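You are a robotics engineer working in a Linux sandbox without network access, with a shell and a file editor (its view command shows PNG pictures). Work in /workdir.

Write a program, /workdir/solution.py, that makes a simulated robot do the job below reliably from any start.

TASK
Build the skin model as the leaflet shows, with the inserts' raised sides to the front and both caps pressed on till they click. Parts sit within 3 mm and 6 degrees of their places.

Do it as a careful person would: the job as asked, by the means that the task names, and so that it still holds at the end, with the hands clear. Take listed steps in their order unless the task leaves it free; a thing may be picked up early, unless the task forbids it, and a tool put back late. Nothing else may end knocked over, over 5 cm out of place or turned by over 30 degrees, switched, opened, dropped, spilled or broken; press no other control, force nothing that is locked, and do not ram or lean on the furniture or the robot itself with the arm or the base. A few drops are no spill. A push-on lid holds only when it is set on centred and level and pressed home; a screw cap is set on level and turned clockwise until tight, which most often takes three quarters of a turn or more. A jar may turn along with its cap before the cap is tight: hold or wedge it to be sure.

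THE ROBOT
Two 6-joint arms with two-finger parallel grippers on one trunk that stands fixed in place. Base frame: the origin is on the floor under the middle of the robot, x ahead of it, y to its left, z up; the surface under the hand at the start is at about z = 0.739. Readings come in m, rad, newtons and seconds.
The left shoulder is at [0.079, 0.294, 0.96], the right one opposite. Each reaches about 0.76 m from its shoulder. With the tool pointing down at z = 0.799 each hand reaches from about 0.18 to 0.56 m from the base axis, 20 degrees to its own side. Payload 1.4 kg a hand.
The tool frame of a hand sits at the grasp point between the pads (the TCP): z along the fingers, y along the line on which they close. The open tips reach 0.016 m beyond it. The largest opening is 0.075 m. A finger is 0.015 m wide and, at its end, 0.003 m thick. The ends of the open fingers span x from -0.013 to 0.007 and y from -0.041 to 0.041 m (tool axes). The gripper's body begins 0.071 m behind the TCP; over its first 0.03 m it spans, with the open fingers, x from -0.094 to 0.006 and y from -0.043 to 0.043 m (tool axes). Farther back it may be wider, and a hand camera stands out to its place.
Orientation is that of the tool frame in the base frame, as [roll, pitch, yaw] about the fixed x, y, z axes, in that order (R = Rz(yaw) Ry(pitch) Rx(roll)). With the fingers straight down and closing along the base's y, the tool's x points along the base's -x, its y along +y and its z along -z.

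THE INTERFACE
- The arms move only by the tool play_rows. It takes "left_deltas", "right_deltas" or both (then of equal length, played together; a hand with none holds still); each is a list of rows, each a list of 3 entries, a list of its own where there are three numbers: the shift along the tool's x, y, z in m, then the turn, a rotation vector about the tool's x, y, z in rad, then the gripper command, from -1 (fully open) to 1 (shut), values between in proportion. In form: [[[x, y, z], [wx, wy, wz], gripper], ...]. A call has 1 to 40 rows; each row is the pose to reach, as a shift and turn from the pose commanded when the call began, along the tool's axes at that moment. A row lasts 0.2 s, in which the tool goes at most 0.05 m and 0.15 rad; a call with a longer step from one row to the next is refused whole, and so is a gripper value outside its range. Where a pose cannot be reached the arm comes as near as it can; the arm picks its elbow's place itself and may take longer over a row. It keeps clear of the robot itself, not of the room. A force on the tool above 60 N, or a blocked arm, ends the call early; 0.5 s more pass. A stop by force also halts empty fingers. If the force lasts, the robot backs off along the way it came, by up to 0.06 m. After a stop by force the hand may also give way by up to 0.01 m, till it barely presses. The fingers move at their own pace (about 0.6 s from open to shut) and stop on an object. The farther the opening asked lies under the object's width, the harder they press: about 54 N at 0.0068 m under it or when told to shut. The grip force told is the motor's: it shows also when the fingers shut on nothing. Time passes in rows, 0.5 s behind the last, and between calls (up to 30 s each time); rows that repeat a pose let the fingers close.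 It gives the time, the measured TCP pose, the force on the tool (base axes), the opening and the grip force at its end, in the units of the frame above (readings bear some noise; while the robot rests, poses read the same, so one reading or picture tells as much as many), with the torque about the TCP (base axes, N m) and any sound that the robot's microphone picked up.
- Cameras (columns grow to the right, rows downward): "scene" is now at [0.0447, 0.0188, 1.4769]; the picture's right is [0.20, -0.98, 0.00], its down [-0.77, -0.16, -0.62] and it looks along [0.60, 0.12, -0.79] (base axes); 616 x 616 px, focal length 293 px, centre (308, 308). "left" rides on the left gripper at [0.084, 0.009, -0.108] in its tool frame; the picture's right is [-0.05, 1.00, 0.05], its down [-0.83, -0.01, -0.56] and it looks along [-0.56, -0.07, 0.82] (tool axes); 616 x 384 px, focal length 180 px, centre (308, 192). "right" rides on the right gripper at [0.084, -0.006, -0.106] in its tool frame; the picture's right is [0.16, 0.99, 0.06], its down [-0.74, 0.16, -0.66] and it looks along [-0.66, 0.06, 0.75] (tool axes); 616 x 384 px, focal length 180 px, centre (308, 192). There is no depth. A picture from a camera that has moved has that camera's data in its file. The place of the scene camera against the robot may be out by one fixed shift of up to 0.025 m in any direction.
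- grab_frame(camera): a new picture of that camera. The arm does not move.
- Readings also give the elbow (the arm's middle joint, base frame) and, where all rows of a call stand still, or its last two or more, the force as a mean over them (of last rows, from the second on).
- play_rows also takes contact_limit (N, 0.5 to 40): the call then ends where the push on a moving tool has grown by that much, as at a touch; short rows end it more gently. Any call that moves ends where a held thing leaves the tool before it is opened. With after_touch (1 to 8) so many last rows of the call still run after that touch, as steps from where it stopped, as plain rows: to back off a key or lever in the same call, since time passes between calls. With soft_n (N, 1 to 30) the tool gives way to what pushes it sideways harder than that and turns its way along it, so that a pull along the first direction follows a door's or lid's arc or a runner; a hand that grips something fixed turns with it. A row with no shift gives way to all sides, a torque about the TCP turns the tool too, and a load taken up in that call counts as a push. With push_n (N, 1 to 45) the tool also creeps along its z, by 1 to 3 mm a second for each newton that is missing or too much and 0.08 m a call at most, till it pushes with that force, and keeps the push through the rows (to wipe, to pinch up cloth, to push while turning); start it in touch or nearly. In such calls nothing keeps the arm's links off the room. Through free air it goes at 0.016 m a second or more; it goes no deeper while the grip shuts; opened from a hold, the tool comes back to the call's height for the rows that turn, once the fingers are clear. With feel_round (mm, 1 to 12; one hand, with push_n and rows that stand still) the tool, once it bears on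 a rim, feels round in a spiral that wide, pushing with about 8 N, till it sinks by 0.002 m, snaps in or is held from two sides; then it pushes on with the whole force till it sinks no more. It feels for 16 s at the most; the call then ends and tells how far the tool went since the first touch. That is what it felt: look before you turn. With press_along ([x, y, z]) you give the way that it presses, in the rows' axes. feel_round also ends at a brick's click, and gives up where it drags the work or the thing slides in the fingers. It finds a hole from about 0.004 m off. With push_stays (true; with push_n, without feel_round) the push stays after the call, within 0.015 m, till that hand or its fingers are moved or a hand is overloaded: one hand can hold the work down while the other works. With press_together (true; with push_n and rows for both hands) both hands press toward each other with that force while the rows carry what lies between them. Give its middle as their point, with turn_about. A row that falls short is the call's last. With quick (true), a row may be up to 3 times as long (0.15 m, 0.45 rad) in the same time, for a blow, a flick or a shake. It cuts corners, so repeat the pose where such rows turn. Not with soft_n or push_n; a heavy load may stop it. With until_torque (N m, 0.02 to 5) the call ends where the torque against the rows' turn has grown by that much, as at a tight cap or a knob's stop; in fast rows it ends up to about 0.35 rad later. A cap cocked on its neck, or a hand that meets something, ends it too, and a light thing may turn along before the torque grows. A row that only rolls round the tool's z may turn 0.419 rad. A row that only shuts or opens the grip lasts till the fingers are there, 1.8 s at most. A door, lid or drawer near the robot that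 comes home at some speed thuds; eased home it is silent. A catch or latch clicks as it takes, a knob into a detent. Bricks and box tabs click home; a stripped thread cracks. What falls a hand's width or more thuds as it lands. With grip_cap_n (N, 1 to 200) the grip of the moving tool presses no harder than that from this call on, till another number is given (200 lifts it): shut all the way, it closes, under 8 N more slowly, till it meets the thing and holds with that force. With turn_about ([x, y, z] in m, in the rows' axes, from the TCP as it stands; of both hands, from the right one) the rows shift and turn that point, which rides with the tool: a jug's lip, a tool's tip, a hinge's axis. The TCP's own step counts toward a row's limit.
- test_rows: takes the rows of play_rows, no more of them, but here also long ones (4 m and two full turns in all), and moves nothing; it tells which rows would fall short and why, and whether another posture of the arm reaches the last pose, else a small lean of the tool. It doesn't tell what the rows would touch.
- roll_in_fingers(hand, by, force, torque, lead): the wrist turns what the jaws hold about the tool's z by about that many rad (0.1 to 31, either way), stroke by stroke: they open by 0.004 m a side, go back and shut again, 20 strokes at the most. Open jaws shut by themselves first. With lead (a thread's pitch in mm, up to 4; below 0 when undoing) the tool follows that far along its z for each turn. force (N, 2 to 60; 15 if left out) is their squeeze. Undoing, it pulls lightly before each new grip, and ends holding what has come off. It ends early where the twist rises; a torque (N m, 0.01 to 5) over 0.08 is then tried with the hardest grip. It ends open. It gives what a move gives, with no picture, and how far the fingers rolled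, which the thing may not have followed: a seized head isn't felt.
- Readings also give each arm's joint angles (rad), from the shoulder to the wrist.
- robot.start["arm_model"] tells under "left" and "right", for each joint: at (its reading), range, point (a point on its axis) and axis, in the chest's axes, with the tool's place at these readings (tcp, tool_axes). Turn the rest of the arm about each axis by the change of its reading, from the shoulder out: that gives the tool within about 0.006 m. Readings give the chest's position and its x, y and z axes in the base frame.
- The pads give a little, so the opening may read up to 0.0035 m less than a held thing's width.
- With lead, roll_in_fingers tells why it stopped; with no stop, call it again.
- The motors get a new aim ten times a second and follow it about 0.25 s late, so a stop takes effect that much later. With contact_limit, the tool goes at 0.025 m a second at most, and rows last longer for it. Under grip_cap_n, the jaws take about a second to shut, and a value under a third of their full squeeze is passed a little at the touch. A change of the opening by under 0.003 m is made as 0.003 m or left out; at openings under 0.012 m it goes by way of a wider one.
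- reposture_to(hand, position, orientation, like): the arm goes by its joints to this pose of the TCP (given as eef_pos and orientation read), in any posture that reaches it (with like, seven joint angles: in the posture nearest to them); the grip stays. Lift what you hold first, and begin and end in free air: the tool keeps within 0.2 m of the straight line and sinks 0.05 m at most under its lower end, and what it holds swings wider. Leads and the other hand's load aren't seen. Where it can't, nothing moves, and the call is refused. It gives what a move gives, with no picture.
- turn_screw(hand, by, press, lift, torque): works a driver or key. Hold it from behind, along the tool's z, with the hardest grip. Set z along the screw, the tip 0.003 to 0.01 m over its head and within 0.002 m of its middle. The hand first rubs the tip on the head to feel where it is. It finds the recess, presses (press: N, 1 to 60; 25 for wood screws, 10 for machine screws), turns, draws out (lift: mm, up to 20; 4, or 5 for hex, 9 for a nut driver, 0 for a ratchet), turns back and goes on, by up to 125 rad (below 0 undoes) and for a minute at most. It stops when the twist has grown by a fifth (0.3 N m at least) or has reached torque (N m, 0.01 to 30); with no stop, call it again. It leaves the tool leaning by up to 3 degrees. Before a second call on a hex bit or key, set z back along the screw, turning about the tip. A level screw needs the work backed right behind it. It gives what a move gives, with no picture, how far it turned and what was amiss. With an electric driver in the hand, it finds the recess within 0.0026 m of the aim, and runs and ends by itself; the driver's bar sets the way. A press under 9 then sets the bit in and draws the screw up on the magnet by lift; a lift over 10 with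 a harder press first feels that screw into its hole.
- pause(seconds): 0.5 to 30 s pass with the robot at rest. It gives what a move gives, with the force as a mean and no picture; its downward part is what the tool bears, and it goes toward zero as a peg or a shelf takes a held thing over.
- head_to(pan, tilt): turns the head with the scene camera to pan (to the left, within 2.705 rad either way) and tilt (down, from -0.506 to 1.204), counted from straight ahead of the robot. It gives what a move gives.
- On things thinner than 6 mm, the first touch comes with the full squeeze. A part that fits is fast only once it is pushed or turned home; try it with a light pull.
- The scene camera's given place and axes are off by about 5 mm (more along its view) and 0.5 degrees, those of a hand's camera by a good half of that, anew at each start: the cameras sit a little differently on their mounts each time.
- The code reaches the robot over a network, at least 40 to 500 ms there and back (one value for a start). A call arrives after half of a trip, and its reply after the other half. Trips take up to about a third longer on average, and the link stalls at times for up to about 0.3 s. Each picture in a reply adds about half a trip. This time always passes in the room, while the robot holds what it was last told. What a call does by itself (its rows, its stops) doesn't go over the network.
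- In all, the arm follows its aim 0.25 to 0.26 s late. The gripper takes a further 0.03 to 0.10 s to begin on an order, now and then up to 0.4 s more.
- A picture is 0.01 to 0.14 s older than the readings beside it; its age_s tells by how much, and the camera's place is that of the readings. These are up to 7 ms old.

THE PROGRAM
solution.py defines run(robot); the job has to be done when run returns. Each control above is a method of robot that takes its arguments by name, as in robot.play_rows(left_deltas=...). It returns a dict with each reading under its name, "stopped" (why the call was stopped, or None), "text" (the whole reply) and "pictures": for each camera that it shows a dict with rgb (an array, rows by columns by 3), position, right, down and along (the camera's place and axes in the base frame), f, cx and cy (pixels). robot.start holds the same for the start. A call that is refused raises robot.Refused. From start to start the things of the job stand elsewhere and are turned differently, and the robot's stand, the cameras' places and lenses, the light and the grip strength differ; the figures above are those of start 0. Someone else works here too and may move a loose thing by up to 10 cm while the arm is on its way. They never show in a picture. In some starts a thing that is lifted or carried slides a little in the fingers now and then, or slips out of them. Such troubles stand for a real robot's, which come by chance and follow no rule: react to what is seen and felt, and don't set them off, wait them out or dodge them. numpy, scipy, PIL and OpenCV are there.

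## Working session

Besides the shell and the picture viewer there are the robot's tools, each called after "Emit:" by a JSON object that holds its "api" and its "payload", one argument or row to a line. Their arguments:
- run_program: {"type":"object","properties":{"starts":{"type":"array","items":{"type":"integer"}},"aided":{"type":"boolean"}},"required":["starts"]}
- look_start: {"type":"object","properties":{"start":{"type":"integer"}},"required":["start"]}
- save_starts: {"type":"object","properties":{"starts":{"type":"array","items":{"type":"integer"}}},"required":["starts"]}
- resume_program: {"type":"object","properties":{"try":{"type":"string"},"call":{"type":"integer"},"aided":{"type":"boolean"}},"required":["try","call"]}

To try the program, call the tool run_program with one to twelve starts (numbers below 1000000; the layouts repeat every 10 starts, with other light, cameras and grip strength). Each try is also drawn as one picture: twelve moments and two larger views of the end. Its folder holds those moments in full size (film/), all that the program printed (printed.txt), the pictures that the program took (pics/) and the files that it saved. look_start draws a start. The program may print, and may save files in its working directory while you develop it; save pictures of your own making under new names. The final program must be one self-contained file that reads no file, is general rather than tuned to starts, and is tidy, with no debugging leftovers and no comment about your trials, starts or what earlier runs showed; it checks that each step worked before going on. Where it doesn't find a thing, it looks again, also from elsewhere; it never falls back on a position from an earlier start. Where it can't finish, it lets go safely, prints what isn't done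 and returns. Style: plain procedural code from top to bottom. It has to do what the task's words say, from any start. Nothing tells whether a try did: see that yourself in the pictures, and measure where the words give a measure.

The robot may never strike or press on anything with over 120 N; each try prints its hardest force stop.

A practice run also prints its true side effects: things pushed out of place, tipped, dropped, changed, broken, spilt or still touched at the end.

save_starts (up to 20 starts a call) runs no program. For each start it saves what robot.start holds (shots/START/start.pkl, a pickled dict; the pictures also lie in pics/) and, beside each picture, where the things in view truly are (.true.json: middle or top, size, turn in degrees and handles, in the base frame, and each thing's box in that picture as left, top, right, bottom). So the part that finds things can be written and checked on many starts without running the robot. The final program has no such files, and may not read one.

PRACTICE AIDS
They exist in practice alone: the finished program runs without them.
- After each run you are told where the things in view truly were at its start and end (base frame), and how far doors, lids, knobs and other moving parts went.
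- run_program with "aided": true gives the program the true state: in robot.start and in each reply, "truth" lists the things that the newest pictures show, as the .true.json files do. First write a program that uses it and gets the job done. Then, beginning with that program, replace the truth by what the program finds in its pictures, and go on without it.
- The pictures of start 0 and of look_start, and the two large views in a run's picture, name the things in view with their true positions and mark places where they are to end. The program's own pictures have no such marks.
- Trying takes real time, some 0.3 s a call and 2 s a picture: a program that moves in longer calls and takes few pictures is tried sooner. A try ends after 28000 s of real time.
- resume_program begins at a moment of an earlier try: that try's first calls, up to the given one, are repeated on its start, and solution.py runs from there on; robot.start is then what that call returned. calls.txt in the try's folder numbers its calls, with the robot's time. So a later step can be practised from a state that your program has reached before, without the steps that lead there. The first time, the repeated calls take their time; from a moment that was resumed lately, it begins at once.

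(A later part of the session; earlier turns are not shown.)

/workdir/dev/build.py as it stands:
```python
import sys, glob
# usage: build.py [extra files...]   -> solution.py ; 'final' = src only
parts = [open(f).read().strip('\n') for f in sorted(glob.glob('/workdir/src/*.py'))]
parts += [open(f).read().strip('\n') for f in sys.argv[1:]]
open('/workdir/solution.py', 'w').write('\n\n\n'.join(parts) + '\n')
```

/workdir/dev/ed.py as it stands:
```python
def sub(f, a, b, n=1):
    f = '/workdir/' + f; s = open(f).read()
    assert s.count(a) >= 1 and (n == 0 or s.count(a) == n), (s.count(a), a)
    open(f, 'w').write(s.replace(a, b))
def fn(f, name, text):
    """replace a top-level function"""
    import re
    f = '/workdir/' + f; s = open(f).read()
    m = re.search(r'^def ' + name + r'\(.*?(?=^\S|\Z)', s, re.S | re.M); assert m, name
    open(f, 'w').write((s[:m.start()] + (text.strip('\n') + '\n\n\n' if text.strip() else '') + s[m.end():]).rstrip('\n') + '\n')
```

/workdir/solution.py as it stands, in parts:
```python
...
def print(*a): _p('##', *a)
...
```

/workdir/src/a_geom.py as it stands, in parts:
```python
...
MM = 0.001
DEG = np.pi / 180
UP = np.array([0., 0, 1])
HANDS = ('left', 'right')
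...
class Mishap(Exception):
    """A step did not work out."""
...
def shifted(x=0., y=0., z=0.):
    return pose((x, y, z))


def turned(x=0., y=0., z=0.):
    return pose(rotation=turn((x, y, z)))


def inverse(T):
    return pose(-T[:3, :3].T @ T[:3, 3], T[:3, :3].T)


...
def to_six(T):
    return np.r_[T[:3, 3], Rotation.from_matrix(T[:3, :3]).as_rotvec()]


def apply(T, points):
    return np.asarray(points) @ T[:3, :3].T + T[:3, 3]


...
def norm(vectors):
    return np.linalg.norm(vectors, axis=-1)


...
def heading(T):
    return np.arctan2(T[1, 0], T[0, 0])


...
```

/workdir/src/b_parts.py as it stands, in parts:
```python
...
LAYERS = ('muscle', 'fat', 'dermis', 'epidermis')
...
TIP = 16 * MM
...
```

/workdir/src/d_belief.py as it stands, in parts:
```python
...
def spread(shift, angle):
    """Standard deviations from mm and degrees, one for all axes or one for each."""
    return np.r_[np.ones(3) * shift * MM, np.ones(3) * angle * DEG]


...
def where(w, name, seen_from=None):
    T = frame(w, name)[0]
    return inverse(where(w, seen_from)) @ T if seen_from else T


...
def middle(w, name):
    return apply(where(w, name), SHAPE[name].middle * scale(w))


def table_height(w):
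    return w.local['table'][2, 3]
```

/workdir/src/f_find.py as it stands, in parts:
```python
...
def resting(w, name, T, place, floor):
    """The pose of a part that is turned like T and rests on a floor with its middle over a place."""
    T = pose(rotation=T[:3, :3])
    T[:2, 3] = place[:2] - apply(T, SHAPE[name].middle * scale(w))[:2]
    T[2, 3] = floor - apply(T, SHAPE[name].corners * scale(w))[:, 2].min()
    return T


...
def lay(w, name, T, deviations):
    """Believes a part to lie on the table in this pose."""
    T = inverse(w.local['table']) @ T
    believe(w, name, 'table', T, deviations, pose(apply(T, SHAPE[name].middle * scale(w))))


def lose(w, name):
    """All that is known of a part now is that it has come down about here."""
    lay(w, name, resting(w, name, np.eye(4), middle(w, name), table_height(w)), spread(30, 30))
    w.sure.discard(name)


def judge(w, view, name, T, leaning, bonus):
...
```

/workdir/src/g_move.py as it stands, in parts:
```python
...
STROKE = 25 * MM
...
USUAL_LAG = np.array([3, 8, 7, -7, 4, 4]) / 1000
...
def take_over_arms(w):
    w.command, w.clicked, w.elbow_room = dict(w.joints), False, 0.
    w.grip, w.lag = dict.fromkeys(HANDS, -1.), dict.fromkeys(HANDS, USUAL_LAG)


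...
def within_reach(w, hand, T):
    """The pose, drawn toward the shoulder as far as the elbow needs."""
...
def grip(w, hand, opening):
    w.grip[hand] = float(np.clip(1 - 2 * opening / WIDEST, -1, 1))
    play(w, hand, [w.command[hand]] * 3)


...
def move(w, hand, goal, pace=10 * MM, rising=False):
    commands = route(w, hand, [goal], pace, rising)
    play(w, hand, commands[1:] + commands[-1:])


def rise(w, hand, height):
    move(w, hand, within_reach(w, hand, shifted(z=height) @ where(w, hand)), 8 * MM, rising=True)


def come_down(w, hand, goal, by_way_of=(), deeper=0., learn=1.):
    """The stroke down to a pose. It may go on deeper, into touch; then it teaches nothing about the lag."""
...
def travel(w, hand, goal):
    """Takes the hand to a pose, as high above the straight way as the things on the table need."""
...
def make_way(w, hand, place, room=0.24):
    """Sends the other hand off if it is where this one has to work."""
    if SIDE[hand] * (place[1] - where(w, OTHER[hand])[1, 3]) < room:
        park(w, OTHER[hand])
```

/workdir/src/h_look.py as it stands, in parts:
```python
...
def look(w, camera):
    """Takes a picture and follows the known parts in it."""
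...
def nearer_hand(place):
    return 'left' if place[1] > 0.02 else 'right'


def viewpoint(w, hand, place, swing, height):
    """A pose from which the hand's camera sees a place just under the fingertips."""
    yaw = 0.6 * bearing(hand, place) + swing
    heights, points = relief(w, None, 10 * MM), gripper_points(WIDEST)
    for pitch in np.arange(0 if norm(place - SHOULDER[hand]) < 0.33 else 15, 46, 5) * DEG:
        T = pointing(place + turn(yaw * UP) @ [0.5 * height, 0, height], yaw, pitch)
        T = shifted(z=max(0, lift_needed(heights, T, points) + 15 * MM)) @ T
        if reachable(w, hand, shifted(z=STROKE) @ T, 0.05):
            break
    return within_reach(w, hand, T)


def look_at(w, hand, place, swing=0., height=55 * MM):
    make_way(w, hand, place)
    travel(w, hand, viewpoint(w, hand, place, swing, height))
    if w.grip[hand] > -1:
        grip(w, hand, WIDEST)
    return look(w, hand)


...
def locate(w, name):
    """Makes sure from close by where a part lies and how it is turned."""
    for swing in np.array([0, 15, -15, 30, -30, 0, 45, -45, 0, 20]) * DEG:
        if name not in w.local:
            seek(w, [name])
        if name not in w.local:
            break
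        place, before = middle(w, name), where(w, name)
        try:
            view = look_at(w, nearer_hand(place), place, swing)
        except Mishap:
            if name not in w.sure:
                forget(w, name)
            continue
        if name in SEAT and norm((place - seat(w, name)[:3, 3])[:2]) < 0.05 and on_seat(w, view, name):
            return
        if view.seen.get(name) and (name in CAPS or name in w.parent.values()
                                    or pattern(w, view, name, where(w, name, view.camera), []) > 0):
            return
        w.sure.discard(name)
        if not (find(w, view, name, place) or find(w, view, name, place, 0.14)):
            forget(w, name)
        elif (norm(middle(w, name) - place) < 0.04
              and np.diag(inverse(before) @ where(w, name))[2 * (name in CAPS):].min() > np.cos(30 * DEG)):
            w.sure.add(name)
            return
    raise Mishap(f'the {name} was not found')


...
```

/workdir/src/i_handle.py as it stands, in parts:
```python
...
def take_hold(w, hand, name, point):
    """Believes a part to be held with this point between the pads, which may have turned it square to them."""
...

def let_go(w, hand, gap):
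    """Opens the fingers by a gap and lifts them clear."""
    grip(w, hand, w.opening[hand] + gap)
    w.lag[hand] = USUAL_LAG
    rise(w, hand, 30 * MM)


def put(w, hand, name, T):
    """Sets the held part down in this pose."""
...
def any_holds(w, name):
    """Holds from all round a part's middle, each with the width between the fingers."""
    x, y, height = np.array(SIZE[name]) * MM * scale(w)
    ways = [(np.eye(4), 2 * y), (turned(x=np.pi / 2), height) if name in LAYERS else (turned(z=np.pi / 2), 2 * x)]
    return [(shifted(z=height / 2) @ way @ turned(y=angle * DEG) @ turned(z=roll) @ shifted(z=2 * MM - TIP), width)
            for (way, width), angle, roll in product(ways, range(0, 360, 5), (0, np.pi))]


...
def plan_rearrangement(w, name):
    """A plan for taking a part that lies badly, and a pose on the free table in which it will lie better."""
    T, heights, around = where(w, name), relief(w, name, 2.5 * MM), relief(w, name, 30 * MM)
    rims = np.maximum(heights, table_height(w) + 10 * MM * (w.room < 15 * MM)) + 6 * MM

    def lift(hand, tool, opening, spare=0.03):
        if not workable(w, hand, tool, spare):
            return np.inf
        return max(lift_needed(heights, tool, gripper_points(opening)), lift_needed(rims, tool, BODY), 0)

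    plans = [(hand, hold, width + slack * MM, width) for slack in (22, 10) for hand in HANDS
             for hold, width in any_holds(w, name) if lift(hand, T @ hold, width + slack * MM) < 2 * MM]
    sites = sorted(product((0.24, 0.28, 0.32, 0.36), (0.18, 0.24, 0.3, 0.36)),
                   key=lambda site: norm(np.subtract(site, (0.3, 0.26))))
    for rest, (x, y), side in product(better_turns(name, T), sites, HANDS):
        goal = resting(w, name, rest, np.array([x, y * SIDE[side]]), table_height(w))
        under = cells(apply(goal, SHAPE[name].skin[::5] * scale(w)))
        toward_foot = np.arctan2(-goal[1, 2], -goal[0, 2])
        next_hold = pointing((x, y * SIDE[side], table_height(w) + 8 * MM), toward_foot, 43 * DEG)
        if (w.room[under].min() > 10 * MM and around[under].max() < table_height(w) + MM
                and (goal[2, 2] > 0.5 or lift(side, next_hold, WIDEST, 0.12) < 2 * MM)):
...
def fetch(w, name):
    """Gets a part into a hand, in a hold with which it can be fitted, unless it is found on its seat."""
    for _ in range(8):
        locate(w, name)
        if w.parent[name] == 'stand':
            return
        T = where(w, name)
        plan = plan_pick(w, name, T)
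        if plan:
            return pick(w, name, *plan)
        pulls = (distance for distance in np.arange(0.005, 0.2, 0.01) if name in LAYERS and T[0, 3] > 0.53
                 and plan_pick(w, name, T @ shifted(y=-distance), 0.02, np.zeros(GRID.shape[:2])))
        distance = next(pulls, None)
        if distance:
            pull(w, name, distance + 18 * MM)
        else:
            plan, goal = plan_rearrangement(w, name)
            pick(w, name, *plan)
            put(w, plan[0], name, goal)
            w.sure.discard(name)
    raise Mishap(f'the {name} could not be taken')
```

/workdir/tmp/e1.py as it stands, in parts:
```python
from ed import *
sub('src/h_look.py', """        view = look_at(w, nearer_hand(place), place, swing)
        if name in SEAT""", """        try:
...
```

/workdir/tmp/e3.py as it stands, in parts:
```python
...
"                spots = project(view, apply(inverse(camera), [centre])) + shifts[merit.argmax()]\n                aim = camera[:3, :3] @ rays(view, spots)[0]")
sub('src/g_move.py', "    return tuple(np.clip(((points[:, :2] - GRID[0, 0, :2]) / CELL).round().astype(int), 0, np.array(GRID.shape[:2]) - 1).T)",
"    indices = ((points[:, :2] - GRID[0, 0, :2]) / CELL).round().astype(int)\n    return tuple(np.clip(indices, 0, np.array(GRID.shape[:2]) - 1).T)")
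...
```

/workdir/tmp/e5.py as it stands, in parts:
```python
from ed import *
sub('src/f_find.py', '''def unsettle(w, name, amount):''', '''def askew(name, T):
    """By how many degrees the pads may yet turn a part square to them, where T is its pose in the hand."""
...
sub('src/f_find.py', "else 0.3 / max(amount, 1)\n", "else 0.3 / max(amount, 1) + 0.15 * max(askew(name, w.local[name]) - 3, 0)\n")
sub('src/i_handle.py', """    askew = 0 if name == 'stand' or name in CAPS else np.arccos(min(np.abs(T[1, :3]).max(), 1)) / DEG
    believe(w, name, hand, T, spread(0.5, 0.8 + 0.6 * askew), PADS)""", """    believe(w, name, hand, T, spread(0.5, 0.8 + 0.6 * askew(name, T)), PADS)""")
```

```bash
cd /workdir && cp -r src bak/src_027 && cat > /tmp/p1.py <<'EOF'
from ed import *
fn('src/i_handle.py', 'let_go', '''def let_go(w, hand, gap):
    """Opens the fingers by a gap and lifts them clear. A finger that lies under the part is drawn out first."""
    grip(w, hand, w.opening[hand] + gap)
    w.lag[hand] = USUAL_LAG
    if abs(where(w, hand)[2, 1]) > np.sin(25 * DEG):
        move(w, hand, where(w, hand) @ shifted(z=-45 * MM), 8 * MM, rising=True)
    rise(w, hand, 30 * MM)
''')
fn('src/i_handle.py', 'pick', '''def close_at(w, hand, goal):
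    """Comes down to a pose and shuts the fingers; gives the opening at which they stop."""
    for _ in range(3):
        come_down(w, hand, goal, learn=0.8)
        if norm((goal - where(w, hand))[:3, 3]) < 2 * MM:
            break
    grip(w, hand, 0)
    return w.opening[hand]


def pick(w, name, hand, hold, opening, width):
    """Takes a part by this plan and lifts it. A layer that is caught together with a tray's rim is taken higher."""
    make_way(w, hand, middle(w, name))
    for _ in range(3):
        aim = where(w, name) @ hold
        travel(w, hand, within_reach(w, hand, shifted(z=32 * MM) @ aim))
        grip(w, hand, opening)
        if not look(w, hand).seen.get(name):
            w.sure.discard(name)
            raise Mishap(f'the {name} is not where it was')
        if norm((where(w, name) @ hold - aim)[:3, 3]) < 6 * MM:
            break
    excess = close_at(w, hand, where(w, name) @ hold) - width
    if name in LAYERS and excess > 1.5 * MM:
        grip(w, hand, opening)
        excess = close_at(w, hand, shifted(z=9 * MM) @ where(w, name) @ hold) - width
    if not -5 * MM < excess < 3 * MM:
        grip(w, hand, opening)
        w.sure.discard(name)
        raise Mishap(f'the fingers missed the {name}')
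    take_hold(w, hand, name, apply(hold, TIP * UP))
    rise(w, hand, STROKE)
''')
sub('src/i_handle.py', '''    plans = [(hand, hold, width + slack * MM, width) for slack in (22, 10) for hand in HANDS
             for hold, width in any_holds(w, name) if lift(hand, T @ hold, width + slack * MM) < 2 * MM]
''', '''    untried = [(hold, width) for hold, width in any_holds(w, name)
               if all((np.abs(to_six(inverse(tool) @ T @ hold)) > spread(15, 25)).any() for tool in w.tried)]
    plans = [(hand, hold, width + slack * MM, width) for slack in (22, 10) for hand in HANDS
             for hold, width in untried if lift(hand, T @ hold, width + slack * MM) < 2 * MM]
''')
sub('src/i_handle.py', '''    w.sure.discard(name)
    raise Mishap(f'the {name} lies where''', '''    w.sure.discard(name)
    w.tried.clear()
    raise Mishap(f'the {name} lies where''')
sub('src/i_handle.py', '''            plan, goal = plan_rearrangement(w, name)
''', '''            plan, goal = plan_rearrangement(w, name)
            w.tried.append(T @ plan[1])
''')
sub('src/g_move.py', "w.command, w.clicked, w.elbow_room = dict(w.joints), False, 0.", "w.command, w.clicked, w.elbow_room, w.tried = dict(w.joints), False, 0., []")
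sub('src/f_find.py', "    lay(w, name, resting(w, name, np.eye(4), middle(w, name), table_height(w)), spread(30, 30))",
 "    upright = turned(z=heading(where(w, name)))\n    lay(w, name, resting(w, name, upright, middle(w, name), table_height(w)), spread(30, 30))")
sub('src/h_look.py', '''        try:
            view = look_at(w, nearer_hand(place), place, swing)
''', '''        height = 0.14 if name == 'stand' and name not in w.sure else 55 * MM
        try:
            view = look_at(w, nearer_hand(place), place, swing, height)
''')
sub('src/h_look.py', "def look_at(w, hand, place, swing=0., height=55 * MM):", "def look_at(w, hand, place, height, swing=0.):")
sub('src/h_look.py', "place, swing, height)\n        except", "place, height, swing)\n        except")
EOF
./py /tmp/p1.py && grep -n "look_at(" src/*.py dev/dbg.py dev/mk.py dev/replay.py; cat dev/mk.py; cat dev/dbg.py | head -80
```

```text
src/h_look.py:92:def look_at(w, hand, place, height, swing=0.):
src/h_look.py:118:            spot(w, look_at(w, nearer_hand(place), place, height=0.16), names, toppled)
src/h_look.py:132:            view = look_at(w, nearer_hand(place), place, height, swing)
src/h_look.py:180:            look_at(w, hand, np.mean(places, axis=0), height=0.13)
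# usage: mk.py [run=runs/011_start0] [step='nerve ending'] [stop=name]  -> builds debug solution
import sys, pickle, os
a = dict(x.split('=', 1) for x in sys.argv[1:])
s = ''
if 'run' in a:
    cp = pickle.load(open(a['run'] + '/log.pkl', 'rb'))['checkpoints']
    n = [n for n, (name, _) in cp.items() if name == a['step']][int(a.get('k', 0))]
    import zlib, base64
    s += f"import zlib, base64\nRESUME = ({n}, zlib.decompress(base64.b64decode({base64.b64encode(zlib.compress(cp[n][1]))!r})), {a['step']!r})\n"
    print('resume at call', n)
if 'stop' in a: s += f"STOP_AT = {a['stop']!r}\n"
if 'extra' in a: s += open(a['extra']).read()
open('/workdir/tmp/opt.py', 'w').write(s)
os.system('cd /workdir && python dev/build.py dev/dbg.py tmp/opt.py')
# ---- dev only
np.set_printoptions(legacy='1.25')
import pickle, traceback, time as _time
np.set_printoptions(precision=2, suppress=True, linewidth=220)
D = SimpleNamespace(n=0, log=[], truth=[], depth=0, fits=[], t=0, last=None, calls=[], checkpoints={})
def _snap(w, skip=('robot', 'room')):
    return pickle.dumps({k: np.float16(v) if k == 'room' else v for k, v in vars(w).items() if k not in skip})
def _p(*a): D.lines.append(f'{D.n:4d} ' + ' ' * D.depth + ' '.join(map(str, a)))
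D.lines = []
_print = print
def print(*a): _p('##', *a)
def _tn(t):
    n = t['name'].replace('skin model ', '').replace(' layer', '').replace(' insert', '').replace(' cap', '')
    return 'hair' if n.startswith('hair') else n
class _Spy:
    def __init__(s, r): s.r = r; s.start = r.start; s.Refused = r.Refused
    def __getattr__(s, k):
        def f(**kw):
            D.n += 1; r = getattr(s.r, k)(**kw)
            if k == 'grab_frame': D.truth = r.get('truth', [])
            else:
                D.last = r; D.t = r.get('time_s', D.t)
                D.calls.append((D.n, k, kw, {a: b for a, b in r.items() if a not in ('pictures', 'truth')}))
                odd = [l for l in r.get('text', '').split('\n') if l and not l.startswith(('left_', 'right_', 'time_s', 'chest', 'head pan', 'stops so far', 'left joints', 'right joints'))]
                if odd or r.get('stopped'): _p('!!', r.get('stopped'), odd)
            return r
        return f
def _wrap(name, after=None):
    f = globals().get(name)
    if f is None: return
    def g(w, *a, **k):
        if not after: _p(name, *[x for x in a if isinstance(x, str)]); D.depth += 1
        try: r = f(w, *a, **k)
        finally: D.depth -= not after
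        if after: after(w, r, *a, **k)
        return r
    globals()[name] = g
def _moved(tag):
    def after(w, r, hand, *a, **k):
        goal = a[0]; T = where(w, hand); n = held_by(w, hand); s = ''
        if n in SEAT and 'stand' in w.local and (n not in INSERTS or w.parent.get('dermis') == 'stand'):
            e = to_six(inverse(seat(w, n, mouth(n))) @ where(w, n)) / spread(1, 1)
            if norm(e[:2]) < 20: s = f'rel {e.round(1)}'
        _p(tag, hand[0], (T[:3, 3] / MM).round(), 'err', ((T - goal)[:3, 3] / MM).round(1), round(norm(to_six(inverse(T) @ goal)[3:]) / DEG, 1), 'F', np.array(D.last[hand + '_wrist_force']).round(), s, 'deeper' * bool(k.get('deeper')))
    return after
for _n in 'survey seek locate bring_stand pick put pull fetch fit_in line_up enter watch let_go park plan_rearrangement set_aside press check recover push_home'.split(): _wrap(_n)
_wrap('come_down', _moved('down')); _wrap('move', _moved('move'))
_wrap('offset', lambda w, r, n: w.parent[n] == 'stand' and _p('offset', np.array(r) / MM))
_wrap('on_seat', lambda w, r, v, n: _p('on_seat', r, [(round(f.support, 2), round(float(f.colour), 2), round(f.surprise, 1)) for m, f in D.fits[-9:] if f and m == n][:3]))
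_wrap('grip', lambda w, r, h, o: _p('grip', h[0], round(o / MM), round(w.opening[h] / MM, 1)))
_wrap('find', lambda w, r, v, n, *a, **k: _p('find', n, r, *([(middle(w, n) / MM).round(), round(heading(where(w, n)) / DEG), round(tilt(where(w, n)) / DEG)] if r else []), *[(t['centre'], t['yaw'], t['tilt']) for t in D.truth if _tn(t) == n.replace('left ', '').replace('right ', '')]))
_wrap('match', lambda w, r, v, n, *a, **k: D.fits.append((n, r)))
_look = look
def look(w, camera, *a, **k):
    before = _snap(w); D.fits = []; v = _look(w, camera, *a, **k); last = {}; cnt = {}
    for n, f in D.fits:
        if f: last[n] = f; cnt[n] = cnt.get(n, 0) + 1
    _p('look', camera[0], *[f"{n[:4]}{'+' if v.seen.get(n) else '-'}" + (f"({f.support:.2f} {f.colour:.2f} {f.surprise:.1f} x{cnt[n]} n{len(f.marks['line'])})" if cnt[n] > 1 else '') for n, f in last.items()])
    D.log.append((D.n, camera, before, _snap(w, ('robot', 'room', 'cov')), D.truth)); return v
_step = step
def step(w, name):
    D.checkpoints[D.n] = (name, _snap(w, ('robot',))); _p('==== STEP', name, 't', D.t)
    if name == globals().get('STOP_AT'): raise KeyboardInterrupt
    return _step(w, name)
_run = run
def run(robot):
    robot = _Spy(robot); t0 = _time.process_time()
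    try:
        if 'RESUME' in globals():
            D.n, s, nm = RESUME; w = SimpleNamespace(robot=robot, **{**dict(elbow_room=0.), **pickle.loads(s)}); STEPS = list(sum(STAGES, ())); hasattr(w, 'room') or setattr(w, 'room', np.min([(np.abs(apply(inverse(T), GRID))[..., :2] - h).max(2) - .045 for T, h in w.trays], 0)); build(w, STEPS[STEPS.index(nm):])
        else: _run(robot)
    except KeyboardInterrupt: pass
    except BaseException:
        _p('CRASH', traceback.format_exc()[-900:])
    finally:
        open('trace.txt', 'w').write('\n'.join(D.lines) + '\n')
        pickle.dump(dict(looks=D.log, calls=D.calls, checkpoints=D.checkpoints), open('log.pkl', 'wb'))
        import resource; _print('MB', resource.getrusage(0).ru_maxrss // 1024, 'cpu', round(_time.process_time() - t0), 'looks', len(D.log), [' '.join(l.replace('## Trying again: the','').split())[:40] for l in D.lines if '##' in l or 'CRASH' in l][-8:])
```

```bash
cd /workdir && sed -i 's/place, height=0.16)/place, 0.16)/; s/axis=0), height=0.13)/axis=0), 0.13)/' src/h_look.py && ./py dev/build.py && awk 'length > 120' solution.py; ./py -m pyflakes solution.py 2>&1 | head; ./py -c "import solution; print('ok')"; wc solution.py; grep -n "truth\|open(\|pickle" solution.py
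```

```text
python3.13: No module named pyflakes
ok
 1742 11280 80880 solution.py
```

Emit:
{"api": "run_program", "payload": {
  "starts": [100,101,102,103,104,105,106,107,108,109]
}}

```text
start 100: the program ran to its end; ended at 676 s after 332 calls; force stops 0; side effects: none; picture: runs/028_start100/film.png
truly, at the start (base frame, m): skin model stand middle [0.517, 0.113, 0.803], turned -83.0 degrees; muscle layer middle [0.471, 0.369, 0.752], turned -90.0 degrees; fat layer middle [0.555, 0.368, 0.757], turned -92.0 degrees; dermis layer middle [0.64, 0.367, 0.763], turned -90.0 degrees; epidermis layer middle [0.625, -0.178, 0.75], turned -91.0 degrees; hair follicle insert middle [0.54, -0.104, 0.782], turned -86.0 degrees; oil gland insert middle [0.461, -0.254, 0.761], turned -93.0 degrees; sweat gland insert middle [0.461, -0.154, 0.761], turned -93.0 degrees; hair follicle insert middle [0.541, -0.253, 0.782], turned -91.0 degrees; nerve ending insert middle [0.461, -0.205, 0.761], turned -92.0 degrees; mole cap middle [0.54, -0.154, 0.751], turned -90.0 degrees; pimple cap middle [0.541, -0.204, 0.751], turned -90.0 degrees; blue plug middle [0.42, -0.415, 0.745], turned 82.0 degrees; blue plug middle [0.421, -0.389, 0.745], turned 83.0 degrees; yellow plug middle [0.445, -0.432, 0.745], turned -71.0 degrees; yellow plug middle [0.447, -0.373, 0.745], turned 84.0 degrees
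truly, at the end (base frame, m): skin model stand middle [0.329, 0.017, 0.803], turned -90.0 degrees; muscle layer middle [0.328, 0.017, 0.767], turned -90.0 degrees; fat layer middle [0.33, 0.018, 0.79], turned -90.0 degrees; dermis layer middle [0.33, 0.018, 0.825], turned -90.0 degrees; epidermis layer middle [0.328, 0.018, 0.852], turned -90.0 degrees; hair follicle insert middle [0.315, -0.011, 0.848], turned -90.0 degrees; oil gland insert middle [0.314, 0.047, 0.827], turned -90.0 degrees; sweat gland insert middle [0.314, 0.018, 0.827], turned -89.0 degrees; hair follicle insert middle [0.314, 0.076, 0.848], turned -90.0 degrees; nerve ending insert middle [0.314, -0.04, 0.827], turned -90.0 degrees; mole cap middle [0.341, 0.061, 0.867], turned -53.0 degrees; pimple cap middle [0.341, -0.026, 0.867], turned -60.0 degrees; blue plug middle [0.42, -0.415, 0.745], turned 82.0 degrees; blue plug middle [0.421, -0.389, 0.745], turned 83.0 degrees; yellow plug middle [0.445, -0.432, 0.745], turned -71.0 degrees; red plug middle [0.469, -0.448, 0.745], turned -79.0 degrees
The skin model is built.

start 101: the program ran to its end; ended at 910 s after 375 calls; force stops 0; side effects: none; picture: runs/028_start101/film.png
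truly, at the start (base frame, m): skin model stand middle [0.557, 0.004, 0.81], turned -101.0 degrees; muscle layer middle [0.49, 0.319, 0.759], turned -86.0 degrees; fat layer middle [0.573, 0.323, 0.765], turned -88.0 degrees; dermis layer middle [0.656, 0.327, 0.771], turned -87.0 degrees; epidermis layer middle [0.633, -0.25, 0.757], turned -92.0 degrees; hair follicle insert middle [0.55, -0.17, 0.79], turned -87.0 degrees; oil gland insert middle [0.471, -0.328, 0.769], turned -94.0 degrees; sweat gland insert middle [0.472, -0.222, 0.769], turned -93.0 degrees; hair follicle insert middle [0.549, -0.329, 0.79], turned -91.0 degrees; nerve ending insert middle [0.471, -0.276, 0.769], turned -92.0 degrees; mole cap middle [0.55, -0.222, 0.758], turned -90.0 degrees; pimple cap middle [0.549, -0.276, 0.758], turned -90.0 degrees; blue plug middle [0.428, -0.502, 0.753], turned 82.0 degrees; blue plug middle [0.429, -0.476, 0.753], turned 84.0 degrees; yellow plug middle [0.453, -0.519, 0.753], turned -71.0 degrees; yellow plug middle [0.455, -0.461, 0.753], turned 84.0 degrees
truly, at the end (base frame, m): skin model stand middle [0.338, 0.019, 0.81], turned -90.0 degrees; muscle layer middle [0.339, 0.019, 0.774], turned -90.0 degrees; fat layer middle [0.339, 0.02, 0.797], turned -90.0 degrees; dermis layer middle [0.338, 0.02, 0.831], turned -91.0 degrees; epidermis layer middle [0.338, 0.02, 0.858], turned -90.0 degrees; hair follicle insert middle [0.322, -0.008, 0.854], turned -91.0 degrees; oil gland insert middle [0.323, 0.049, 0.833], turned -90.0 degrees; sweat gland insert middle [0.323, 0.02, 0.833], turned -91.0 degrees; hair follicle insert middle [0.323, 0.077, 0.854], turned -91.0 degrees; nerve ending insert middle [0.322, -0.037, 0.833], turned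 -91.0 degrees; mole cap middle [0.35, 0.062, 0.872], turned -46.0 degrees; pimple cap middle [0.349, -0.023, 0.872], turned -45.0 degrees; blue plug middle [0.428, -0.502, 0.753], turned 82.0 degrees; blue plug middle [0.429, -0.476, 0.753], turned 84.0 degrees; yellow plug middle [0.453, -0.519, 0.753], turned -71.0 degrees; yellow plug middle [0.455, -0.461, 0.753], turned 84.0 degrees
truly, parts that move: ring light dimmer dial turns from 0 (shut) to 180 (open) degrees: 180 at the start, 180 to 180 on the way, 180 at the end
The skin model is built.

start 102: the program ran to its end; ended at 861 s after 364 calls; force stops 0; side effects: none; picture: runs/028_start102/film.png
truly, at the start (base frame, m): skin model stand middle [0.472, 0.072, 0.798], turned -103.0 degrees; muscle layer middle [0.465, 0.352, 0.748], turned -82.0 degrees; fat layer middle [0.548, 0.361, 0.753], turned -84.0 degrees; dermis layer middle [0.631, 0.371, 0.759], turned -83.0 degrees; epidermis layer middle [0.592, -0.225, 0.746], turned -97.0 degrees; hair follicle insert middle [0.516, -0.142, 0.778], turned -92.0 degrees; oil gland insert middle [0.423, -0.283, 0.757], turned -99.0 degrees; sweat gland insert middle [0.433, -0.183, 0.757], turned -99.0 degrees; hair follicle insert middle [0.501, -0.291, 0.778], turned -97.0 degrees; nerve ending insert middle [0.428, -0.233, 0.757], turned -98.0 degrees; mole cap middle [0.511, -0.191, 0.747], turned -96.0 degrees; pimple cap middle [0.506, -0.241, 0.747], turned -96.0 degrees; blue plug middle [0.392, -0.446, 0.742], turned 82.0 degrees; blue plug middle [0.393, -0.42, 0.742], turned 83.0 degrees; yellow plug middle [0.416, -0.464, 0.742], turned -73.0 degrees; yellow plug middle [0.419, -0.406, 0.742], turned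 84.0 degrees
truly, at the end (base frame, m): skin model stand middle [0.347, 0.039, 0.798], turned -91.0 degrees; muscle layer middle [0.348, 0.039, 0.763], turned -91.0 degrees; fat layer middle [0.348, 0.039, 0.785], turned -91.0 degrees; dermis layer middle [0.348, 0.039, 0.82], turned -91.0 degrees; epidermis layer middle [0.347, 0.039, 0.846], turned -91.0 degrees; hair follicle insert middle [0.332, 0.012, 0.842], turned -91.0 degrees; oil gland insert middle [0.334, 0.068, 0.821], turned -91.0 degrees; sweat gland insert middle [0.332, 0.039, 0.821], turned -91.0 degrees; hair follicle insert middle [0.333, 0.096, 0.842], turned -91.0 degrees; nerve ending insert middle [0.331, -0.018, 0.821], turned -91.0 degrees; mole cap middle [0.359, 0.081, 0.861], turned -56.0 degrees; pimple cap middle [0.358, -0.004, 0.861], turned -62.0 degrees; blue plug middle [0.392, -0.446, 0.742], turned 82.0 degrees; blue plug middle [0.393, -0.42, 0.742], turned 83.0 degrees; yellow plug middle [0.416, -0.464, 0.742], turned -73.0 degrees; red plug middle [0.44, -0.481, 0.742], turned -87.0 degrees
The skin model is built.

start 103: the program ran to its end; ended at 880 s after 393 calls; force stops 0; side effects: none; picture: runs/028_start103/film.png
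truly, at the start (base frame, m): skin model stand middle [0.486, 0.006, 0.805], turned -101.0 degrees; muscle layer middle [0.5, 0.316, 0.753], turned -81.0 degrees; fat layer middle [0.582, 0.328, 0.759], turned -83.0 degrees; dermis layer middle [0.663, 0.34, 0.765], turned -81.0 degrees; epidermis layer middle [0.617, -0.264, 0.751], turned -94.0 degrees; hair follicle insert middle [0.537, -0.187, 0.784], turned -89.0 degrees; oil gland insert middle [0.455, -0.334, 0.762], turned -95.0 degrees; sweat gland insert middle [0.458, -0.233, 0.762], turned -95.0 degrees; hair follicle insert middle [0.532, -0.336, 0.784], turned -93.0 degrees; nerve ending insert middle [0.456, -0.284, 0.762], turned -94.0 degrees; mole cap middle [0.536, -0.236, 0.752], turned -92.0 degrees; pimple cap middle [0.534, -0.287, 0.752], turned -92.0 degrees; blue plug middle [0.405, -0.489, 0.747], turned 80.0 degrees; blue plug middle [0.406, -0.463, 0.747], turned 81.0 degrees; yellow plug middle [0.429, -0.507, 0.747], turned -72.0 degrees; yellow plug middle [0.432, -0.449, 0.747], turned 82.0 degrees
truly, at the end (base frame, m): skin model stand middle [0.334, 0.01, 0.805], turned -91.0 degrees; muscle layer middle [0.333, 0.011, 0.769], turned 89.0 degrees; fat layer middle [0.334, 0.011, 0.792], turned -91.0 degrees; dermis layer middle [0.334, 0.011, 0.828], turned -90.0 degrees; epidermis layer middle [0.333, 0.011, 0.855], turned -91.0 degrees; hair follicle insert middle [0.318, -0.018, 0.851], turned -91.0 degrees; oil gland insert middle [0.319, 0.041, 0.829], turned -90.0 degrees; sweat gland insert middle [0.318, 0.012, 0.829], turned -90.0 degrees; hair follicle insert middle [0.319, 0.07, 0.851], turned -90.0 degrees; nerve ending insert middle [0.317, -0.047, 0.829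], turned -91.0 degrees; mole cap middle [0.346, 0.054, 0.87], turned -49.0 degrees; pimple cap middle [0.345, -0.034, 0.87], turned -48.0 degrees; blue plug middle [0.405, -0.489, 0.747], turned 80.0 degrees; blue plug middle [0.406, -0.463, 0.747], turned 81.0 degrees; yellow plug middle [0.429, -0.507, 0.747], turned -72.0 degrees; yellow plug middle [0.432, -0.449, 0.747], turned 82.0 degrees
truly, parts that move: ring light dimmer dial turns from 0 (shut) to 180 (open) degrees: 0 at the start, 0 to 0 on the way, 0 at the end
Trying again: the muscle slipped out of the fingers.
The skin model is built.

start 104: the program ran to its end; ended at 631 s after 314 calls; force stops 0; side effects: none; picture: runs/028_start104/film.png
truly, at the start (base frame, m): skin model stand middle [0.414, 0.107, 0.811], turned -65.0 degrees; muscle layer middle [0.388, 0.42, 0.759], turned -93.0 degrees; fat layer middle [0.471, 0.414, 0.765], turned -95.0 degrees; dermis layer middle [0.554, 0.409, 0.771], turned -93.0 degrees; epidermis layer middle [0.604, -0.148, 0.757], turned -78.0 degrees; hair follicle insert middle [0.506, -0.093, 0.79], turned -73.0 degrees; oil gland insert middle [0.465, -0.26, 0.769], turned -80.0 degrees; sweat gland insert middle [0.441, -0.161, 0.769], turned -80.0 degrees; hair follicle insert middle [0.541, -0.242, 0.79], turned -78.0 degrees; nerve ending insert middle [0.453, -0.211, 0.769], turned -79.0 degrees; mole cap middle [0.517, -0.143, 0.758], turned -77.0 degrees; pimple cap middle [0.529, -0.193, 0.758], turned -77.0 degrees; blue plug middle [0.446, -0.425, 0.753], turned 88.0 degrees; blue plug middle [0.443, -0.399, 0.753], turned 57.0 degrees; yellow plug middle [0.473, -0.438, 0.753], turned -55.0 degrees; yellow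 plug middle [0.466, -0.38, 0.753], turned 90.0 degrees
truly, at the end (base frame, m): skin model stand middle [0.326, 0.061, 0.811], turned -91.0 degrees; muscle layer middle [0.327, 0.061, 0.775], turned -91.0 degrees; fat layer middle [0.327, 0.061, 0.798], turned -91.0 degrees; dermis layer middle [0.326, 0.062, 0.833], turned -91.0 degrees; epidermis layer middle [0.326, 0.061, 0.86], turned -90.0 degrees; hair follicle insert middle [0.31, 0.032, 0.856], turned -90.0 degrees; oil gland insert middle [0.311, 0.09, 0.835], turned -91.0 degrees; sweat gland insert middle [0.31, 0.062, 0.835], turned -91.0 degrees; hair follicle insert middle [0.311, 0.12, 0.856], turned -91.0 degrees; nerve ending insert middle [0.309, 0.003, 0.835], turned -91.0 degrees; mole cap middle [0.339, 0.104, 0.876], turned -41.0 degrees; pimple cap middle [0.338, 0.017, 0.876], turned -40.0 degrees; blue plug middle [0.446, -0.425, 0.753], turned 88.0 degrees; blue plug middle [0.443, -0.399, 0.753], turned 57.0 degrees; yellow plug middle [0.473, -0.438, 0.753], turned -55.0 degrees; layer tray middle [0.471, 0.414, 0.752], turned -94.0 degrees
The skin model is built.

start 105: the program ran to its end; ended at 712 s after 327 calls; force stops 0; side effects: none; picture: runs/028_start105/film.png
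truly, at the start (base frame, m): skin model stand middle [0.482, 0.072, 0.813], turned -114.0 degrees; muscle layer middle [0.493, 0.387, 0.761], turned -99.0 degrees; fat layer middle [0.572, 0.372, 0.767], turned -101.0 degrees; dermis layer middle [0.651, 0.358, 0.773], turned -100.0 degrees; epidermis layer middle [0.581, -0.212, 0.759], turned -100.0 degrees; hair follicle insert middle [0.514, -0.122, 0.793], turned -95.0 degrees; oil gland insert middle [0.415, -0.266, 0.771], turned -102.0 degrees; sweat gland insert middle [0.432, -0.162, 0.771], turned -102.0 degrees; hair follicle insert middle [0.49, -0.278, 0.793], turned -100.0 degrees; nerve ending insert middle [0.423, -0.215, 0.771], turned -101.0 degrees; mole cap middle [0.506, -0.173, 0.76], turned -99.0 degrees; pimple cap middle [0.498, -0.226, 0.76], turned -99.0 degrees; blue plug middle [0.366, -0.426, 0.755], turned 77.0 degrees; blue plug middle [0.369, -0.4, 0.755], turned 79.0 degrees; yellow plug middle [0.389, -0.445, 0.755], turned -73.0 degrees; red plug middle [0.412, -0.464, 0.755], turned -88.0 degrees
truly, at the end (base frame, m): skin model stand middle [0.319, 0.028, 0.813], turned -89.0 degrees; muscle layer middle [0.318, 0.027, 0.777], turned -89.0 degrees; fat layer middle [0.319, 0.028, 0.8], turned -89.0 degrees; dermis layer middle [0.319, 0.029, 0.836], turned -89.0 degrees; epidermis layer middle [0.319, 0.029, 0.863], turned -89.0 degrees; hair follicle insert middle [0.305, -0.001, 0.859], turned -89.0 degrees; oil gland insert middle [0.303, 0.058, 0.837], turned -89.0 degrees; sweat gland insert middle [0.304, 0.029, 0.837], turned -90.0 degrees; hair follicle insert middle [0.302, 0.088, 0.859], turned -90.0 degrees; nerve ending insert middle [0.305, -0.03, 0.837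], turned -89.0 degrees; mole cap middle [0.33, 0.072, 0.878], turned -56.0 degrees; pimple cap middle [0.331, -0.016, 0.878], turned -62.0 degrees; blue plug middle [0.366, -0.426, 0.755], turned 77.0 degrees; yellow plug middle [0.389, -0.445, 0.755], turned -73.0 degrees; blue plug middle [0.369, -0.4, 0.755], turned 79.0 degrees; red plug middle [0.412, -0.464, 0.755], turned -88.0 degrees
The skin model is built.

start 106: the program ran to its end; ended at 905 s after 376 calls; force stops 0; side effects: none; picture: runs/028_start106/film.png
truly, at the start (base frame, m): skin model stand middle [0.468, 0.135, 0.803], turned -82.0 degrees; muscle layer middle [0.425, 0.409, 0.754], turned -80.0 degrees; fat layer middle [0.506, 0.422, 0.759], turned -82.0 degrees; dermis layer middle [0.587, 0.436, 0.765], turned -80.0 degrees; epidermis layer middle [0.619, -0.151, 0.752], turned -88.0 degrees; hair follicle insert middle [0.531, -0.077, 0.783], turned -83.0 degrees; oil gland insert middle [0.464, -0.24, 0.763], turned -90.0 degrees; sweat gland insert middle [0.457, -0.134, 0.763], turned -89.0 degrees; hair follicle insert middle [0.542, -0.235, 0.783], turned -87.0 degrees; nerve ending insert middle [0.461, -0.188, 0.763], turned -88.0 degrees; mole cap middle [0.535, -0.129, 0.753], turned -86.0 degrees; pimple cap middle [0.538, -0.183, 0.753], turned -86.0 degrees; blue plug middle [0.457, -0.401, 0.748], turned 89.0 degrees; blue plug middle [0.454, -0.375, 0.748], turned 91.0 degrees; yellow plug middle [0.483, -0.415, 0.748], turned -65.0 degrees; yellow plug middle [0.478, -0.357, 0.748], turned 92.0 degrees
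truly, at the end (base frame, m): skin model stand middle [0.332, 0.017, 0.803], turned -90.0 degrees; muscle layer middle [0.332, 0.017, 0.768], turned -91.0 degrees; fat layer middle [0.332, 0.017, 0.791], turned -90.0 degrees; dermis layer middle [0.331, 0.017, 0.824], turned -90.0 degrees; epidermis layer middle [0.331, 0.017, 0.85], turned -90.0 degrees; hair follicle insert middle [0.316, 0.074, 0.846], turned -90.0 degrees; oil gland insert middle [0.317, 0.045, 0.826], turned -91.0 degrees; sweat gland insert middle [0.316, 0.017, 0.826], turned -91.0 degrees; hair follicle insert middle [0.316, -0.011, 0.846], turned -90.0 degrees; nerve ending insert middle [0.316, -0.038, 0.826], turned -91.0 degrees; mole cap middle [0.343, 0.058, 0.865], turned -56.0 degrees; pimple cap middle [0.343, -0.025, 0.865], turned -56.0 degrees; blue plug middle [0.457, -0.401, 0.748], turned 89.0 degrees; blue plug middle [0.454, -0.375, 0.748], turned 91.0 degrees; layer tray middle [0.506, 0.422, 0.747], turned -81.0 degrees; yellow plug middle [0.483, -0.415, 0.748], turned -65.0 degrees
The skin model is built.

start 107: the program ran to its end; ended at 766 s after 366 calls; force stops 0; side effects: none; picture: runs/028_start107/film.png
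truly, at the start (base frame, m): skin model stand middle [0.478, 0.12, 0.799], turned -117.0 degrees; muscle layer middle [0.437, 0.399, 0.747], turned -93.0 degrees; fat layer middle [0.518, 0.393, 0.753], turned -95.0 degrees; dermis layer middle [0.599, 0.388, 0.759], turned -93.0 degrees; epidermis layer middle [0.577, -0.178, 0.745], turned -93.0 degrees; hair follicle insert middle [0.498, -0.1, 0.778], turned -88.0 degrees; oil gland insert middle [0.417, -0.249, 0.757], turned -95.0 degrees; sweat gland insert middle [0.42, -0.148, 0.757], turned -95.0 degrees; hair follicle insert middle [0.494, -0.251, 0.778], turned -93.0 degrees; nerve ending insert middle [0.419, -0.199, 0.757], turned -94.0 degrees; mole cap middle [0.497, -0.15, 0.746], turned -92.0 degrees; pimple cap middle [0.495, -0.201, 0.746], turned -92.0 degrees; blue plug middle [0.375, -0.406, 0.741], turned -77.0 degrees; blue plug middle [0.376, -0.38, 0.741], turned -82.0 degrees; yellow plug middle [0.4, -0.423, 0.741], turned -69.0 degrees; yellow plug middle [0.402, -0.365, 0.741], turned 66.0 degrees
truly, at the end (base frame, m): skin model stand middle [0.346, 0.08, 0.799], turned -90.0 degrees; muscle layer middle [0.347, 0.08, 0.763], turned -90.0 degrees; fat layer middle [0.347, 0.081, 0.786], turned -90.0 degrees; dermis layer middle [0.346, 0.081, 0.821], turned -90.0 degrees; epidermis layer middle [0.346, 0.081, 0.848], turned -90.0 degrees; hair follicle insert middle [0.331, 0.14, 0.844], turned -91.0 degrees; oil gland insert middle [0.331, 0.11, 0.823], turned -91.0 degrees; sweat gland insert middle [0.331, 0.082, 0.823], turned -90.0 degrees; hair follicle insert middle [0.33, 0.053, 0.844], turned -90.0 degrees; nerve ending insert middle [0.33, 0.023, 0.823], turned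 -90.0 degrees; mole cap middle [0.358, 0.124, 0.863], turned -54.0 degrees; pimple cap middle [0.358, 0.037, 0.863], turned -56.0 degrees; blue plug middle [0.375, -0.406, 0.741], turned -77.0 degrees; yellow plug middle [0.4, -0.423, 0.741], turned -69.0 degrees; blue plug middle [0.376, -0.38, 0.741], turned -82.0 degrees; red plug middle [0.425, -0.44, 0.741], turned -86.0 degrees
The skin model is built.

start 108: the program ran to its end; ended at 805 s after 372 calls; force stops 0; side effects: none; picture: runs/028_start108/film.png
truly, at the start (base frame, m): skin model stand middle [0.514, 0.04, 0.799], turned -88.0 degrees; muscle layer middle [0.512, 0.312, 0.749], turned -93.0 degrees; fat layer middle [0.593, 0.306, 0.755], turned -95.0 degrees; dermis layer middle [0.675, 0.301, 0.76], turned -93.0 degrees; epidermis layer middle [0.666, -0.272, 0.747], turned -94.0 degrees; hair follicle insert middle [0.588, -0.193, 0.779], turned -89.0 degrees; oil gland insert middle [0.504, -0.338, 0.758], turned -96.0 degrees; sweat gland insert middle [0.509, -0.239, 0.758], turned -96.0 degrees; hair follicle insert middle [0.581, -0.342, 0.779], turned -94.0 degrees; nerve ending insert middle [0.506, -0.289, 0.758], turned -95.0 degrees; mole cap middle [0.586, -0.243, 0.748], turned -93.0 degrees; pimple cap middle [0.583, -0.293, 0.748], turned -93.0 degrees; blue plug middle [0.469, -0.489, 0.743], turned 82.0 degrees; blue plug middle [0.469, -0.515, 0.743], turned 81.0 degrees; yellow plug middle [0.495, -0.473, 0.743], turned 83.0 degrees; yellow plug middle [0.494, -0.532, 0.743], turned -65.0 degrees
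truly, at the end (base frame, m): skin model stand middle [0.336, 0.018, 0.799], turned -91.0 degrees; muscle layer middle [0.336, 0.018, 0.764], turned -90.0 degrees; fat layer middle [0.336, 0.018, 0.786], turned -90.0 degrees; dermis layer middle [0.335, 0.018, 0.82], turned -90.0 degrees; epidermis layer middle [0.335, 0.019, 0.846], turned -91.0 degrees; hair follicle insert middle [0.32, 0.075, 0.842], turned -90.0 degrees; oil gland insert middle [0.32, 0.046, 0.822], turned -90.0 degrees; sweat gland insert middle [0.321, 0.018, 0.822], turned -91.0 degrees; hair follicle insert middle [0.32, -0.009, 0.842], turned -90.0 degrees; nerve ending insert middle [0.32, -0.038, 0.822], turned -90.0 degrees; mole cap middle [0.347, 0.06, 0.861], turned -65.0 degrees; pimple cap middle [0.346, -0.024, 0.861], turned -66.0 degrees; blue plug middle [0.469, -0.515, 0.743], turned 81.0 degrees; blue plug middle [0.469, -0.489, 0.743], turned 82.0 degrees; yellow plug middle [0.494, -0.532, 0.743], turned -65.0 degrees; yellow plug middle [0.495, -0.473, 0.743], turned 83.0 degrees
truly, parts that move: ring light dimmer dial turns from 0 (shut) to 180 (open) degrees: 180 at the start, 180 to 180 on the way, 180 at the end
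The skin model is built.

start 109: the program ran to its end; ended at 841 s after 383 calls; force stops 0; side effects: none; picture: runs/028_start109/film.png
truly, at the start (base frame, m): skin model stand middle [0.479, 0.059, 0.793], turned -62.0 degrees; muscle layer middle [0.483, 0.336, 0.743], turned -84.0 degrees; fat layer middle [0.565, 0.343, 0.749], turned -86.0 degrees; dermis layer middle [0.647, 0.35, 0.755], turned -85.0 degrees; epidermis layer middle [0.642, -0.181, 0.742], turned -85.0 degrees; hair follicle insert middle [0.552, -0.113, 0.773], turned -80.0 degrees; oil gland insert middle [0.492, -0.275, 0.752], turned -87.0 degrees; sweat gland insert middle [0.481, -0.173, 0.752], turned -87.0 degrees; hair follicle insert middle [0.569, -0.266, 0.773], turned -85.0 degrees; nerve ending insert middle [0.487, -0.224, 0.752], turned -86.0 degrees; mole cap middle [0.558, -0.164, 0.742], turned -84.0 degrees; pimple cap middle [0.563, -0.216, 0.742], turned -84.0 degrees; insert tray middle [0.561, -0.19, 0.737], turned -84.0 degrees; yellow plug middle [0.5, -0.393, 0.737], turned 88.0 degrees; blue plug middle [0.476, -0.411, 0.737], turned 87.0 degrees; red plug middle [0.524, -0.375, 0.737], turned -71.0 degrees
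truly, at the end (base frame, m): skin model stand middle [0.343, 0.016, 0.793], turned -91.0 degrees; muscle layer middle [0.343, 0.017, 0.758], turned -91.0 degrees; fat layer middle [0.343, 0.017, 0.78], turned -91.0 degrees; dermis layer middle [0.342, 0.017, 0.814], turned -90.0 degrees; epidermis layer middle [0.342, 0.016, 0.84], turned -91.0 degrees; hair follicle insert middle [0.327, 0.072, 0.836], turned -91.0 degrees; oil gland insert middle [0.327, 0.045, 0.816], turned -91.0 degrees; sweat gland insert middle [0.327, 0.017, 0.816], turned -91.0 degrees; hair follicle insert middle [0.327, -0.012, 0.836], turned -91.0 degrees; nerve ending insert middle [0.327, -0.039, 0.816], turned -90.0 degrees; mole cap middle [0.354, 0.058, 0.855], turned -40.0 degrees; pimple cap middle [0.353, -0.026, 0.855], turned -33.0 degrees; blue plug middle [0.478, -0.437, 0.737], turned 86.0 degrees; blue plug middle [0.476, -0.411, 0.737], turned 87.0 degrees; yellow plug middle [0.504, -0.451, 0.737], turned -61.0 degrees; yellow plug middle [0.5, -0.393, 0.737], turned 88.0 degrees
The skin model is built.
```

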